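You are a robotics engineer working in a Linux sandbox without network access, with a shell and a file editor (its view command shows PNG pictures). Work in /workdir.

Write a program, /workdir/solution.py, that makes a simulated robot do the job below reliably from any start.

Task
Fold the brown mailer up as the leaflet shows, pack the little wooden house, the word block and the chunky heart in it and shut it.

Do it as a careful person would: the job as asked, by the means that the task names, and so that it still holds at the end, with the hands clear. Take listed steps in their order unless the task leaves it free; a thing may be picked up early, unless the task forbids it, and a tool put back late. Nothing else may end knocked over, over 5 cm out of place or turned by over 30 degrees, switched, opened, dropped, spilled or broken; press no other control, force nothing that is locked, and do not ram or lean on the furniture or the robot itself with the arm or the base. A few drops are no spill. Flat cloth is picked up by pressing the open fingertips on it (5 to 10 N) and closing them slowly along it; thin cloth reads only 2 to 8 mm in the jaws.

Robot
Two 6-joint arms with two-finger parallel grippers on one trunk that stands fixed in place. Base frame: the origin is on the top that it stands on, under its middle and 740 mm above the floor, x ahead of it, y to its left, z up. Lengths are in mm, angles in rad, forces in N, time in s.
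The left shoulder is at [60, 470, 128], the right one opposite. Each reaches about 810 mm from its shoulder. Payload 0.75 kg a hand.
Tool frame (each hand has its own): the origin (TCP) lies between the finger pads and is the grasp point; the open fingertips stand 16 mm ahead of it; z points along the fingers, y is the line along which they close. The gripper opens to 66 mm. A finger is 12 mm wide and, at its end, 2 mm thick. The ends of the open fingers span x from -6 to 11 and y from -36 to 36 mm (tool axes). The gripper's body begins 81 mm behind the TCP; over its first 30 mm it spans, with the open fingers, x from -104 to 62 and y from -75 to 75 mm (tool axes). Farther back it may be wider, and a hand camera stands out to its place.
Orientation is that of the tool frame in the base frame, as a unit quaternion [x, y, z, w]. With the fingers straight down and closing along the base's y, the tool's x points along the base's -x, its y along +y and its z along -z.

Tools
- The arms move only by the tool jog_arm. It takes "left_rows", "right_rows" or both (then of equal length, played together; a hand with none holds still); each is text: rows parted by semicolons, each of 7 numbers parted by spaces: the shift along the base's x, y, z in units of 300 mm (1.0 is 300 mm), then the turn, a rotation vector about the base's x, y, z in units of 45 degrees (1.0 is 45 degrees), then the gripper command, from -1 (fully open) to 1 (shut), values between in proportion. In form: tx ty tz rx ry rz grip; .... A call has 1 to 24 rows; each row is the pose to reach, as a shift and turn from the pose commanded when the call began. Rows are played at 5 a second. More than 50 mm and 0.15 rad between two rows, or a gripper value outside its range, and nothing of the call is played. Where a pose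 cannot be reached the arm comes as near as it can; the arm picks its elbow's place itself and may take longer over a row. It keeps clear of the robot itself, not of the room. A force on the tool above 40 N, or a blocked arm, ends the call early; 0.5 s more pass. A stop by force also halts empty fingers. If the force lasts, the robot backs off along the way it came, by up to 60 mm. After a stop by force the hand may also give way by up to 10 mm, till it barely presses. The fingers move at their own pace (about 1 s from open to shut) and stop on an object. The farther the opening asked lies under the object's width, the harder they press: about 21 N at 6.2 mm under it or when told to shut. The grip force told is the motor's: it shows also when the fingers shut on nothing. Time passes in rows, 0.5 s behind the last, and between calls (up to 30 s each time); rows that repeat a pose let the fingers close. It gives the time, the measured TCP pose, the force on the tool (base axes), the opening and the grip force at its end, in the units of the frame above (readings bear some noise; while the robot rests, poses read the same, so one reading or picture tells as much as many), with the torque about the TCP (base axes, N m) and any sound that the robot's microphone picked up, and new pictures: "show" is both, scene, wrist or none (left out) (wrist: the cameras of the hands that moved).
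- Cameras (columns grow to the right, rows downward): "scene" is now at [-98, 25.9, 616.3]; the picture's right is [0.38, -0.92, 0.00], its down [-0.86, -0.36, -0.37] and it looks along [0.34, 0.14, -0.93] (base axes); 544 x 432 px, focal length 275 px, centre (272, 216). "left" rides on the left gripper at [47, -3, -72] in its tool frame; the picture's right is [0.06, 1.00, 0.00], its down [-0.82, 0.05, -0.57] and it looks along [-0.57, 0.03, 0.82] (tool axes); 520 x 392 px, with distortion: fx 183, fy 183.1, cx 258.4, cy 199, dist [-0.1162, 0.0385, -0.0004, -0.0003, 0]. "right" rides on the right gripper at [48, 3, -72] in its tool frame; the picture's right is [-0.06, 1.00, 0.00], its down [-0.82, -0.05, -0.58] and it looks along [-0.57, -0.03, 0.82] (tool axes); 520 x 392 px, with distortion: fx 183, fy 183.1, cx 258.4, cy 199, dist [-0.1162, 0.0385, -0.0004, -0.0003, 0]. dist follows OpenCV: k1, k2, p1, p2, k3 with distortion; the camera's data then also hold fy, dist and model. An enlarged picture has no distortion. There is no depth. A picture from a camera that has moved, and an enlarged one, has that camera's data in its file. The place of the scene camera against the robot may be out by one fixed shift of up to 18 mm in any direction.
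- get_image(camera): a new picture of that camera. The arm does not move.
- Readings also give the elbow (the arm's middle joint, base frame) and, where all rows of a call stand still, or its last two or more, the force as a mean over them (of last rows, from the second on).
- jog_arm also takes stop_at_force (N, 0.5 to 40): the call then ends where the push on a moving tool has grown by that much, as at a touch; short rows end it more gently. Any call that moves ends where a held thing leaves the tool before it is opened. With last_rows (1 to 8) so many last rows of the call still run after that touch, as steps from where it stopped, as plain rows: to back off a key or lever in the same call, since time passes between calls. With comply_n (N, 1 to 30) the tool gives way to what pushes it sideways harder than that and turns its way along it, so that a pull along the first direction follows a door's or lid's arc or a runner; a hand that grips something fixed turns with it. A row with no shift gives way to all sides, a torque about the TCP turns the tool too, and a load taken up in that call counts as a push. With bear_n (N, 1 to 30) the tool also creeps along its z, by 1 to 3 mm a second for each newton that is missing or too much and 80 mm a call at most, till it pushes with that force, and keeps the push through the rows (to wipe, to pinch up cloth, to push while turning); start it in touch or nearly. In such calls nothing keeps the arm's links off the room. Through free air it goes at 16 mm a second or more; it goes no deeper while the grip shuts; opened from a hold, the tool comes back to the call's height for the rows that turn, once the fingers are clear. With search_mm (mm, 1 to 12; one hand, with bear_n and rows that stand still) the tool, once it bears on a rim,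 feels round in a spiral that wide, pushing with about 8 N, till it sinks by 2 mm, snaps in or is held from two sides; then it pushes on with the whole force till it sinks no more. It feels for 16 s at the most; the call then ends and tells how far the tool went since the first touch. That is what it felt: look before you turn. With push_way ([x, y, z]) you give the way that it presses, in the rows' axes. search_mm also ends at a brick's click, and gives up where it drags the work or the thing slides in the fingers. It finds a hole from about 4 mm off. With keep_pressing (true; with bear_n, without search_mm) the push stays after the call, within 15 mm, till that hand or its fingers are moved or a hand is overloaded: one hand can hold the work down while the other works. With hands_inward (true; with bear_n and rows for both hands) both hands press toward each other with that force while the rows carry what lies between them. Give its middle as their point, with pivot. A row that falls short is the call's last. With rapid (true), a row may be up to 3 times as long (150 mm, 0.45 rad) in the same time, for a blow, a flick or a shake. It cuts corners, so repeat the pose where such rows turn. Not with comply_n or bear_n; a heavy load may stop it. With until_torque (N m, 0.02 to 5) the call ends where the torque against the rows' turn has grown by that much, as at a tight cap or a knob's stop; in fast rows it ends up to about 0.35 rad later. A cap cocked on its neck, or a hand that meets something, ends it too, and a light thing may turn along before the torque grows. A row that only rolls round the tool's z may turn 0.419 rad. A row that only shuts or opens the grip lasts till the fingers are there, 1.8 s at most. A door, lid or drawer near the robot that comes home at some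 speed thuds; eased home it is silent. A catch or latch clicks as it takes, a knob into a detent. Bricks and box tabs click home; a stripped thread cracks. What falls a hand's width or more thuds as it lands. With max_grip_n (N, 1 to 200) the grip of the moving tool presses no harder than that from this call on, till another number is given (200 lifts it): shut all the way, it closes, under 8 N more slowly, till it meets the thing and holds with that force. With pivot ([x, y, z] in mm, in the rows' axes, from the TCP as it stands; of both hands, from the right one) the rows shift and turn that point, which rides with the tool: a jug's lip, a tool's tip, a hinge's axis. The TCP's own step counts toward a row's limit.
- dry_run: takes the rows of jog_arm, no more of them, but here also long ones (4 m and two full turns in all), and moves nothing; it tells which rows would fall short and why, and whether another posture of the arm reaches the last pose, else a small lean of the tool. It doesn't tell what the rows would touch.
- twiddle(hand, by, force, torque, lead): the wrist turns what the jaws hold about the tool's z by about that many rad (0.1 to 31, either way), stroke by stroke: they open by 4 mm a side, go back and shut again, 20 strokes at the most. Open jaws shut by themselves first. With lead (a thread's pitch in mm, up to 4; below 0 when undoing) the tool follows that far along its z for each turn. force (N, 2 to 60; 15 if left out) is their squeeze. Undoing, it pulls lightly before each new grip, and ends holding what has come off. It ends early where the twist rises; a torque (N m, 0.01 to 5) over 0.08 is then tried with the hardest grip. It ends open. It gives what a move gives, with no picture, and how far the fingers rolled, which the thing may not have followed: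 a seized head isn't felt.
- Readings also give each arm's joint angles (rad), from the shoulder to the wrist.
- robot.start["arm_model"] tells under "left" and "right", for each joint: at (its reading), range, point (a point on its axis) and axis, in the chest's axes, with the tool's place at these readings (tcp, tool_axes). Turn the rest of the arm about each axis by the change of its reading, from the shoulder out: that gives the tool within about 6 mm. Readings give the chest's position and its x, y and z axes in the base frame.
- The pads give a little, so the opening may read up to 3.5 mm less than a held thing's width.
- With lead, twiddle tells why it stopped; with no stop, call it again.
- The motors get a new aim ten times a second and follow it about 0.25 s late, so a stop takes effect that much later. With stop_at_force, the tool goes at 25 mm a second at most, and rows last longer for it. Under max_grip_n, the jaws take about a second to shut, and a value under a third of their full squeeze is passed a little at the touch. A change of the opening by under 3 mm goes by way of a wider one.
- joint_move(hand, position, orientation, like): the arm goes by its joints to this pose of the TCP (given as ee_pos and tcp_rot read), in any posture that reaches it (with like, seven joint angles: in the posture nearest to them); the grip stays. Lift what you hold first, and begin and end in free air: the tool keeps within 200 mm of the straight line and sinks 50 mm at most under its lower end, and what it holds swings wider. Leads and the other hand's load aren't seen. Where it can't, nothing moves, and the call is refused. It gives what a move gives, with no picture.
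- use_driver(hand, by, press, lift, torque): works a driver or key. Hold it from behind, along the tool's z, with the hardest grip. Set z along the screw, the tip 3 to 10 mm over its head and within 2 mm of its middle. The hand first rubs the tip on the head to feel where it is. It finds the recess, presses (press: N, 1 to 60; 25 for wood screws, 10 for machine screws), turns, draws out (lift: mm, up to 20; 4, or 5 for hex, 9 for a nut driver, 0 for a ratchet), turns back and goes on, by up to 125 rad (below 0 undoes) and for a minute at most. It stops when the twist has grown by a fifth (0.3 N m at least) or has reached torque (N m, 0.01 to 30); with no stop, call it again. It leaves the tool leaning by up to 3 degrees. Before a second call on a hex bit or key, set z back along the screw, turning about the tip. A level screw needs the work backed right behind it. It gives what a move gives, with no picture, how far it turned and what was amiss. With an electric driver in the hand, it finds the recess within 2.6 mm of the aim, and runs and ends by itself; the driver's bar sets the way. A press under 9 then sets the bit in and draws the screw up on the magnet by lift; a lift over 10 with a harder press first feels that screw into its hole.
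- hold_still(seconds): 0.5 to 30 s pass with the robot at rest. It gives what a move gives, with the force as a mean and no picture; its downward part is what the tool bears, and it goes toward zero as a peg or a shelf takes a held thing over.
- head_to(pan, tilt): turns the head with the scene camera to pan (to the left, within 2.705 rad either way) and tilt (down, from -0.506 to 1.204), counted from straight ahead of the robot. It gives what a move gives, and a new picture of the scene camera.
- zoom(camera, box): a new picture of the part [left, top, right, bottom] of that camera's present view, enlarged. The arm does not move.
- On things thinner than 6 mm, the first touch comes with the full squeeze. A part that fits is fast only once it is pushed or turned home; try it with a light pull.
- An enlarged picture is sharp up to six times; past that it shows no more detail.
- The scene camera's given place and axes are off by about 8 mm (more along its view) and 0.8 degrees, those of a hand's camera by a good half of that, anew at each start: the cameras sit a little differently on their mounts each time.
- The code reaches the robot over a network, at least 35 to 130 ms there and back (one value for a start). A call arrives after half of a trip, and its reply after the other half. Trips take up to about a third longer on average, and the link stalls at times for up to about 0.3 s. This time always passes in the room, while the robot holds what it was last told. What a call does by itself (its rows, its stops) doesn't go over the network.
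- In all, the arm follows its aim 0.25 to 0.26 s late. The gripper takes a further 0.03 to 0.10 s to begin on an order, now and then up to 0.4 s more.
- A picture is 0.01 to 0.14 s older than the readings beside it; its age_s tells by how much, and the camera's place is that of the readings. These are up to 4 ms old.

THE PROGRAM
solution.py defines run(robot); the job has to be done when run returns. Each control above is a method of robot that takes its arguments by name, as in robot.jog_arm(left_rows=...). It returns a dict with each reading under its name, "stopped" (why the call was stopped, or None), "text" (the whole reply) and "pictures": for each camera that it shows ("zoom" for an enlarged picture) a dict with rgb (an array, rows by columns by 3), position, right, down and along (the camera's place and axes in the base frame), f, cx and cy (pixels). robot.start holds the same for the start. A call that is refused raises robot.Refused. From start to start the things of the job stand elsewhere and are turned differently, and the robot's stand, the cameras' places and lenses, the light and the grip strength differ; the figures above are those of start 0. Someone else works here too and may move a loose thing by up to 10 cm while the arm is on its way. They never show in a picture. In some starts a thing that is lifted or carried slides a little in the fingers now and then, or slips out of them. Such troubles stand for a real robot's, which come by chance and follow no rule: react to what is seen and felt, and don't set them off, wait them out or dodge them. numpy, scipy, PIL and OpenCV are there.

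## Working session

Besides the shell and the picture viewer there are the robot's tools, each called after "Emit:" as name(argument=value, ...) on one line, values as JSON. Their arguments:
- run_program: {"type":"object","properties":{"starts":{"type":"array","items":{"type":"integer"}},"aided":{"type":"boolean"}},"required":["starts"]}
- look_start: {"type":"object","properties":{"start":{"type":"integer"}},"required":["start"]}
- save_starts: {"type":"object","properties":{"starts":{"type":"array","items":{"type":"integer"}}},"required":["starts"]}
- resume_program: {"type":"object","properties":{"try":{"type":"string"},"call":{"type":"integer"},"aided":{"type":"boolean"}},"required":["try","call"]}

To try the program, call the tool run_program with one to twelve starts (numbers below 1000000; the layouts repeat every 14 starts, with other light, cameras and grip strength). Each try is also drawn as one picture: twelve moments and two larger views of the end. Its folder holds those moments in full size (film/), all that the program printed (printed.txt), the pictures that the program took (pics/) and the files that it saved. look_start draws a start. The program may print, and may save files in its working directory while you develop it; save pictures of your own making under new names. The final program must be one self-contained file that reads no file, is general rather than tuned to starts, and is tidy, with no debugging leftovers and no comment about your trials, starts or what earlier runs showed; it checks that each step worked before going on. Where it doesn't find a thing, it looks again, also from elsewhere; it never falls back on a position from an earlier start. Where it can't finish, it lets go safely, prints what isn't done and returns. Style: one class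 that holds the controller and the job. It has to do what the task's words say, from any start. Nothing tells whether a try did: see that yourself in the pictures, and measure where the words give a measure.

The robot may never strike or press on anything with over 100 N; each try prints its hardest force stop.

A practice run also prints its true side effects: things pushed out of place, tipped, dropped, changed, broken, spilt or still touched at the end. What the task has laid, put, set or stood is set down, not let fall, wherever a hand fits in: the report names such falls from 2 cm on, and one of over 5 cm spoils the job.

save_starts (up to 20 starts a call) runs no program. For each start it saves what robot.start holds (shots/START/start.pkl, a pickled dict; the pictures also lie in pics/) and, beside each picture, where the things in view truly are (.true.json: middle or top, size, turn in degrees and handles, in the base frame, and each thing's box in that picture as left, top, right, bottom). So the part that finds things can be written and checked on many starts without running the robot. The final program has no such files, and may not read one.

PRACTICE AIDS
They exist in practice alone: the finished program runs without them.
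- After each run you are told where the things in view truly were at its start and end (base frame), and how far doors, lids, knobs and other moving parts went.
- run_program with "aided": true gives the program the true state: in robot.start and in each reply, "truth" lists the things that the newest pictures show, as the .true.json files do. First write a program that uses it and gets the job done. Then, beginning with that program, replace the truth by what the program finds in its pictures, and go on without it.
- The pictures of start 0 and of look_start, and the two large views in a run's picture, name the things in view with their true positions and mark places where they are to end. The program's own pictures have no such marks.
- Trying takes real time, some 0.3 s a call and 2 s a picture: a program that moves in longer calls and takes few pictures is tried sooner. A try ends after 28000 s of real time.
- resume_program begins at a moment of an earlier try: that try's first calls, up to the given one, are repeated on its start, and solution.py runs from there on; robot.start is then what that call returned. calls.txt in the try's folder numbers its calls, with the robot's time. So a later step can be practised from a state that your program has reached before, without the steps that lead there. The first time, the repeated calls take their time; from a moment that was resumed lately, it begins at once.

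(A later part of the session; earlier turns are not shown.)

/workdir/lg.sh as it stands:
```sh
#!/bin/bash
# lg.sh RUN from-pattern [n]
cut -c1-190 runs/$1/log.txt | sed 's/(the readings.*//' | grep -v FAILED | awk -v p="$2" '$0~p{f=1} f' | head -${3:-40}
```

```bash
cd /workdir; for k in 52 66 80 94; do ./lg.sh 068_start$k "variant" 50 | grep -v -E "tight|^crease|SEEN|^hold"; done
```

```text
variant (12, 20, 22)
   shut tilt -1.9 w 62.6 g 9.6 in [-34.7 -47.5   2.3] F [ 4.5  0.1 19.3] FW 0.1
   lift tilt 7.8 w 62.0 g 9.9 in [-34.7 -47.5   2.5] F [-0.3  2.1 24.2] FW 11.0
   lift tilt 25.6 w 34.5 g 0.1 in [-32.2 -56.3   3.1] F [-4.7  6.9 19.8] FW 0.2
variant (11, 20, 'frozen')
   unreachable left [(np.float64(2.7), 48), (9, 48)]
failed the left hand cannot reach its work
variant (11, 18, 16)
   unreachable left [(np.float64(2.7), 48), (9, 48)]
failed the left hand cannot reach its work
variant (13, 24, 'frozen')
   unreachable left [(np.float64(2.6), 48), (9, 48)]
failed the left hand cannot reach its work
end #76 t=114 real=85
variant (11, 20, 'frozen')
   shut tilt -2.2 w 62.1 g 8.6 in [-35.9 -47.4   2.1] F [ 7.5  0.2 20.2] FW 0.2
   lift tilt 7.5 w 62.0 g 9.3 in [-36.2 -47.4   2.4] F [ 3.3 -0.8 26.8] FW 11.0
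   lift tilt 24.6 w 52.6 g 0.1 in [-36.3 -48.1   2.8] F [-1.6 -0.3 19.2] FW 7.6
    end tilt 24.3 w 0.0 g 1.8 in [-44.3 -71.4   2.9] F [0.3 0.3 2.7] FW 7.6
variant (11, 18, 16)
   shut tilt -2.3 w 60.9 g 7.8 in [-36.1 -47.8   2.4] F [ 2.9  0.2 22.7] FW 7.7
   lift tilt 7.7 w 60.3 g 10.1 in [-36.3 -48.1   2.3] F [ 3.2  1.9 20.1] FW 18.8
   lift tilt 26.1 w 55.3 g 7.4 in [-34.7 -53.2   3.2] F [-3.1 -0.9 18.9] FW 29.3
    end tilt 26.4 w 54.3 g 10.2 in [-34.8 -54.2   3.1] F [-1.9 -1.6 17.2] FW 29.1
   >> 93 stopped in row 1 (left hand): the held thing left the tool; the commanded pose is now the measured one
variant (13, 24, 'frozen')
   shut tilt -2.3 w 60.8 g 11.9 in [-36.4 -47.3   2.1] F [ 5.6 -0.2 27.4] FW 10.2
   lift tilt 7.5 w 60.1 g 12.5 in [-36.4 -47.5   2.3] F [-0.5  1.5 34.3] FW 20.9
   lift tilt 24.2 w 60.1 g 12.7 in [-36.1 -47.7   2.9] F [-3.2 -5.8 27. ] FW 30.0
    end tilt 24.4 w 59.6 g 12.5 in [-36.  -47.8   2.9] F [-2.  -4.8 32.1] FW 30.1
variant (12, 20, 22)
   shut tilt -2.3 w 60.2 g 9.8 in [-35.3 -47.7   2.3] F [ 3.4  1.7 21.3] FW 11.1
   lift tilt 7.7 w 59.3 g 9.6 in [-35.2 -47.9   2.4] F [-1.8  3.7 27.6] FW 22.2
   lift tilt 25.9 w 54.4 g 0.0 in [-33.9 -52.6   3.2] F [-4.2  3.5 20.2] FW 14.6
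    end tilt 26.3 w 0.0 g 15.8 in [-32.  -73.7   2.5] F [-1.1  7.3 22.8] FW 14.5
end #171 t=300 real=209
variant (11, 18, 16)
   shut tilt -2.0 w 63.1 g 8.6 in [-35.3 -47.2   1.9] F [ 4.2 -0.5 18. ] FW 0.3
   lift tilt 7.5 w 62.8 g 9.1 in [-35.2 -47.2   2.5] F [ 0.3  1.6 19.7] FW 11.2
   lift tilt 25.8 w 53.3 g 0.1 in [-34.2 -52.    2.9] F [-1.5  6.  17.7] FW 7.4
    end tilt 26.2 w 0.0 g 25.4 in [-33.3 -73.7   2.4] F [ 1.5  5.3 17.7] FW 7.4
variant (13, 24, 'frozen')
   unreachable left [(np.float64(2.5), 48), (9, 48)]
failed the left hand cannot reach its work
variant (12, 20, 22)
   unreachable left [(np.float64(2.5), 48), (9, 48)]
failed the left hand cannot reach its work
variant (11, 20, 'frozen')
   unreachable left [(np.float64(2.5), 48), (9, 48)]
failed the left hand cannot reach its work
end #79 t=120 real=89
variant (13, 24, 'frozen')
   shut tilt -1.9 w 62.5 g 11.8 in [-36.4 -47.5   2.1] F [ 6.   0.5 26. ] FW 0.2
   lift tilt 7.4 w 62.5 g 10.6 in [-36.3 -47.3   2. ] F [ 2.1 -0.4 28.2] FW 10.4
   lift tilt 23.9 w 0.0 g 13.9 in [-43.3 -68.8   2.7] F [2.9 0.8 3.4] FW 0.2
variant (12, 20, 22)
   shut tilt -2.1 w 62.8 g 12.2 in [-36.4 -47.2   2. ] F [ 4.6 -1.2 22.5] FW 0.3
   lift tilt 7.8 w 62.4 g 11.1 in [-36.5 -47.3   2.2] F [ 0.5  2.  26.8] FW 11.3
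   lift tilt 25.4 w 36.5 g 0.0 in [-34.9 -55.3   2.6] F [-1.9  4.3 19.6] FW 5.4
variant (11, 20, 'frozen')
   unreachable left [(np.float64(1.8), 48), (9, 48)]
failed the left hand cannot reach its work
variant (11, 18, 16)
   unreachable left [(np.float64(1.8), 48), (9, 48)]
failed the left hand cannot reach its work
end #93 t=138 real=100
```

```bash
cd /workdir && cat mk.sh && wc -l src/*.py && cat src/x.py && cat src/dev.py
```

```text
#!/bin/bash
cd /workdir; cat src/p0.py src/p1.py src/p2.py src/p2b.py src/p2c.py src/p3.py src/p4.py src/p5.py src/p6.py src/dev.py src/x.py > solution.py; python3 -c "import solution"
   114 src/dev.py
   252 src/p0.py
   260 src/p1.py
   207 src/p2.py
   197 src/p2b.py
    84 src/p2c.py
   555 src/p3.py
   106 src/p4.py
   165 src/p5.py
   154 src/p6.py
    47 src/x.py
  2141 total

def trial(j,squeeze,force,mode):
    hand='left'; along=-35
    grasp = tool(j.at(along, JAW / 2 - 113.2, 2), -UP, j.way(0, 1, 0))
    poses = [turn(j.way(-1, 0, 0), math.radians(a), j.at(along, -52, 2)) @ grasp for a in np.linspace(-2, 26, 15)]
    path = j.easiest(hand, [shifted(poses[0], UP * 8), *poses])
    j.arrive(hand, path, JAW); j.settle(hand,1); j.press(hand, force, 8)
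    I=np.linalg.inv(j.place)
    def note(tag):
        P=I@j.pose(hand); w=j.width(hand); d=P[:3,1]*np.sign(P[1,1])
        j.scene_shot(j.at(0,25,50),195)
        L(f"  {tag:>5} tilt {np.degrees(math.asin(-d[2])):.1f} w {w} g {j.reply[hand+'_grip_force']} in {(P[:3,3]+d*w/2)} F {I[:3,:3]@j.force(hand)} FW {j.true_angles().get(FW)}")
    try:
        j.limit_grip(hand,0,squeeze); j.dwell(1); note('shut')
        shift=j.goal(hand)[:3,3]-path[1][:3,3]
        for part in (path[2:7],path[7:]):
            if mode=='frozen':
                aims=[]
                for pose in part:
                    q=j.inverse(hand,shifted(pose,shift),j.wanted[hand]+j.offset[hand])-j.offset[hand]
                    aims.append(j.command(hand,j.allow_for(hand,q,0,-UP*force)))
                j.follow({hand:aims})
            else:
                pose=j.pose(hand); d=pose[:3,1]*np.sign(pose[:3,1]@j.way(0,1,0))
                pivot=pose[:3,2]*16+d*(j.width(hand)/2-1)
                rows=';'.join('0 0 0 '+' '.join(f'{v:.5f}' for v in j.way(-1,0,0)*2*(i+1)/45)+' 1' for i in range(len(part)))
                j.reply=j.robot.jog_arm(left_rows=rows,pivot=pivot.tolist(),bear_n=mode,push_way=[0,0,-1],keep_pressing=True)
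            note('lift')
            if j.width(hand)<50: break
        else: j.dwell(5); j.creased=j.width(hand)>50; note('end')
        if mode!='frozen': j.aim[hand]=j.wanted[hand]=j.joints(hand)
        j.move(hand, shifted(j.goal(hand), UP * 14), free=False)
    finally: j.limit_grip(hand, JAW, 200)
    j.move(hand, shifted(j.goal(hand), UP * 20), free=False); j.leave(hand)
def experiment(j):
    j.verbose=0
    j.calibrate(); j.survey(j.corrected(('scene', j.view, j.view)))
    k=int(re.search(r'start(\d+)',os.getcwd())[1])//14
    V=((11,20,'frozen'),(11,18,16),(13,24,'frozen'),(12,20,22))
    for i in range(4):
        v=V[(k+i)%4]; j.creased=False
        before=(j.place,dict(j.angles)); L('variant',v)
        try: trial(j,*v)
        except (Failed,j.robot.Refused) as e: L('failed',e); j.withdraw()
        j.look({FRONT_WALL:20},before)
        if j.creased:
            j.attempt(j.hold_down,'left',-35,-95); j.dwell(10); j.leave('left'); j.look({FRONT_WALL:20},before)

import pickle, os
np.set_printoptions(precision=1, suppress=True, linewidth=220)
NAMES={'front wall':('wall',-1),'back wall':('wall',1),'lid':'lid','tuck flap':'tuck'}
for _n,_s in (('left',-1),('right',1)):
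    NAMES.update({f'{_n} outer wall':('outer',_s),f'{_n} wall top':('top',_s),f'{_n} inner wall':('inner',_s),f'{_n} front ear':('ear',_s,-1),f'{_n} back ear':('ear',_s,1),f'{_n} lid wing':('wing',_s)})
def short(n):
    if isinstance(n,str): return n
    if n[0]=='wall': return 'FW' if n[1]<0 else 'BW'
    return n[0][0]+('+' if n[1]>0 else '-')+('' if len(n)<3 else 'f' if n[2]<0 else 'b')
import time
def L(*a): print(*a,file=open('log.txt','a'))
def fmt(A,lim=2.5): return ' '.join(f'{short(k)}={v:.0f}' for k,v in sorted(A.items(),key=lambda kv:short(kv[0])) if abs(v)>lim)
class Proxy:
    def __init__(s,r): s._r=r; s.n=0; s.start=r.start; s.Refused=r.Refused; s.truth={}; s.fresh=[]; s.take(r.start)
    def take(s,rep):
        if rep.get('truth'):
            new=[t['name'].replace('brown mailer ','') for t in rep['truth']]; s.fresh=s.fresh+new
            s.truth.update(zip(new,rep['truth']))
    def __getattr__(s,k):
        def f(**kw):
            s.n+=1
            try: rep=getattr(s._r,k)(**kw)
            except s.Refused as e: L('   REFUSED',s.n,k,str(e)[:300]); raise
            open('replies.txt','a').write(f'--- {s.n} {k} {kw}\n'+rep['text']+'\n')
            if rep.get('pictures'): s.take(rep)
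            for l in rep['text'].split('\n'):
                if not l.startswith(('stops so far','clock','left_','right_','chest','head pan','left joints allow','right joints allow')) and k in('jog_arm','joint_move','hold_still'): L('   >>',s.n,l[:150])
            return rep
        return f
class Dev(MailerJob):
    log=[]; gauge=None; only=(); verbose=1; last={}
    def __init__(s,robot):
        s.robot=Proxy(robot); s.t0=time.time()
        if 'scene' in robot.start.get('pictures',{}) and robot.start['clock']<1: super().__init__(s.robot)
    def save(s,tag=None):
        os.makedirs('ck',exist_ok=True)
        pickle.dump(({k:v for k,v in s.__dict__.items() if k not in('robot','log','t0','verbose')},s.robot.n,s.robot.truth),open(f'ck/{tag or s.robot.n}.pkl','wb'))
    def load(s,path):
        d,s.robot.n,s.robot.truth=pickle.load(open(f'/workdir/runs/{path}.pkl','rb')); s.__dict__.update(d)
    def true_place(s):
        T=s.robot.truth; t=T['brown mailer']; yaw=np.radians(t['yaw']); P=rigid((*t['centre'][:2],0),UP*yaw)
        W={'front wall':(0,-52.5),'back wall':(0,52.5),'left outer wall':(-90.7,0),'right outer wall':(90.7,0)}
        ks=[k for k in W if k in s.robot.fresh]
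        if len(ks)>1:
            a=np.array([W[k] for k in ks]+[(0,0)]); b=np.array([T[k]['pivot'][:2] for k in ks]+[t['centre'][:2]])
            r=least_squares(lambda x:np.r_[(a@rigid(rotvec=UP*x[2])[:2,:2].T+x[:2]-b).ravel(),(x[2]-yaw)*57],[*t['centre'][:2],yaw]).x
            P=rigid((r[0],r[1],0),UP*r[2])
        return P
    def true_angles(s): return {NAMES[k]:t['now'] for k,t in s.robot.truth.items() if k in NAMES and k in s.robot.fresh}
    def calibrate(s):
        super().calibrate()
        if s.robot.truth: s.gauge=s.place@np.linalg.inv(s.true_place()); e=between(s.true_place(),s.place); L('gauge',e[:3],np.degrees(e[5]).round(1))
    def adjust(s,m): r=super().adjust(m); L('adjust',len(m),round(r,2)); return r
    def scene_shot(s,*a):
        s.robot.fresh=[]; s.shot=super().scene_shot(*a); return s.shot
    def peek(s,tag=''):
        if s.gauge is None: return
        s.scene_shot(s.at(0,25,50),195); e=between(s.place,s.gauge@s.true_place()); t=s.robot.truth['brown mailer']
        A={k:v for k,v in s.true_angles().items() if abs(v-s.last.get(k,0))>2.5}
        L(f"   #{s.robot.n} {tag}: moved {(s.place[:3,:3].T@e[:3])[:2]} {np.degrees(e[5]):.1f}"+(f" tilt{t['tilt']}" if t['tilt'] else ''),fmt(A,-1))
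    def dwell(s,*a):
        super().dwell(*a)
        if s.verbose: s.peek('dwell')
    def note(s,tag,hand):
        if s.robot is not None: s.scene_shot(s.at(0,25,50),195); L('   ',tag,'w',s.width(hand),'g',s.reply[hand+'_grip_force'],'F',s.place[:3,:3].T@s.force(hand),'FW',s.true_angles().get(FW))
    def arrive(s,hand,*a):
        super().arrive(hand,*a)
        if s.verbose>1: s.peek('arrived'); s.show(hand)
    def arrange(s,step,hands,places):
        t=time.time(); s.count=0; r=super().arrange(step,hands,places)
        if s.count>3: L(f'   arranged {step.__name__}: {s.count} rehearsals {time.time()-t:.0f}s',r[0].__name__,r[1],*[(p[:2,3].round(),round(np.degrees(heading(p)))) for p in r[2:]])
        return r
    def rehearse(s,*a): s.count+=1; return super().rehearse(*a)
    def easiest(s,hand,*paths,**k):
        if s.robot is None: return super().easiest(hand,*paths,**k)
        try: p=super().easiest(hand,*paths,**k)
        except Failed:
            L('   unreachable',hand,[(round(min(9,s.posture(hand,[x@turn(UP,h) for x in p])[0]),1),round(s.clearance(hand,[x@turn(UP,h) for x in p],k.get('angles')))) for p in paths[:4] for h in (0,np.pi)]); raise
        a,b=s.posture(hand,p)[0],s.clearance(hand,p[:k.get('until')],k.get('angles'),k.get('beside'))
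        if a>0.95 or b<4: L(f'   tight {hand} {a:.1f}/{b:.0f}')
        return p
    def look(s,changed={},before=None):
        guess=(s.place.copy(),dict(s.angles)); t=time.time(); share=-1
        try: share=super().look(changed,before); return share
        finally:
            line=f"  #{s.robot.n} SEEN {share:.2f} {time.time()-t:.0f}s {s.place[:2,3].round()} {np.degrees(heading(s.place)):.0f} "+fmt({k:v for k,v in s.angles.items() if abs(v-(before or guess)[1][k])>2.5 or k in changed},-1); P=A=None
            if s.gauge is not None:
                P=s.gauge@s.true_place(); A=s.true_angles(); e=between(P,s.place); s.last={**s.last,**A}
                line+=f" | ERR {e[:2].round()} {np.degrees(e[5]):.0f} "+fmt({k:s.angles[k]-v for k,v in A.items() if short(k)[0] not in 'ti' or k=='tuck' or abs(s.angles[k]-v)>15},3.5)+''.join(f' {short(k)}:{v:.0f}' for k,v in A.items() if short(k)[:2] in('t+','t-') and ('outer',k[1]) in changed)
            L(line); cam=dict(s.corrected(s.shot)); s.log.append((s.robot.n,cam,P,A,guess,before,changed)); s.save()
    def attempt(s,step,*a):
        L(f"{step.__name__} {a[0]} #{s.robot.n} t={s.reply['clock']:.0f} real={time.time()-s.t0:.0f}")
        def wrapped(*a):
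            try: step(*a)
            except Failed as e: L('   FAILED',s.robot.n,str(e)[:100]); s.peek('failed'); s.show(*s.busy); raise
        wrapped.__name__=step.__name__
        super().attempt(wrapped,*a)
    def locate(s,shot,name,middle,reach,**k):
        sc,p=super().locate(shot,name,middle,reach,**k); t=s.robot.truth.get(name)
        if sc>0.55 and reach!=150 or shot[0]!='scene': L('   locate',name[-5:],reach,round(sc,2),(p[:3,3] if reach!=80 else apply(np.linalg.inv(s.place),p[:3,3])).round(),round(np.degrees(heading(p))),'' if t is None or s.gauge is None else f"err {(p[:3,3]-UP*8-apply(s.gauge,t['centre'])).round()} tilt{t.get('tilt')}")
        return sc,p
    def show(s,*hands):
        for h in hands:
            I=np.linalg.inv(s.place); e=between(s.goal(h),s.pose(h))
            L(f'    {h[0]} tip',apply(I,s.pose(h)[:3,3]),'err',I[:3,:3]@e[:3],'F',I[:3,:3]@s.force(h),'w',s.width(h),'q',np.degrees(s.joints(h)).round().astype(int))
def run(robot):
    j=Dev(robot)
    try: experiment(j)
    except Failed as e: print('FAILED',e); L('FAILED',e); j.peek('failed'); j.show(*HANDS)
    finally:
        L(f"end #{j.robot.n} t={j.reply['clock']:.0f} real={time.time()-j.t0:.0f}")
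        if j.log: pickle.dump(j.log,open('log.pkl','wb'))
BW,FW=('wall',1),('wall',-1)
```

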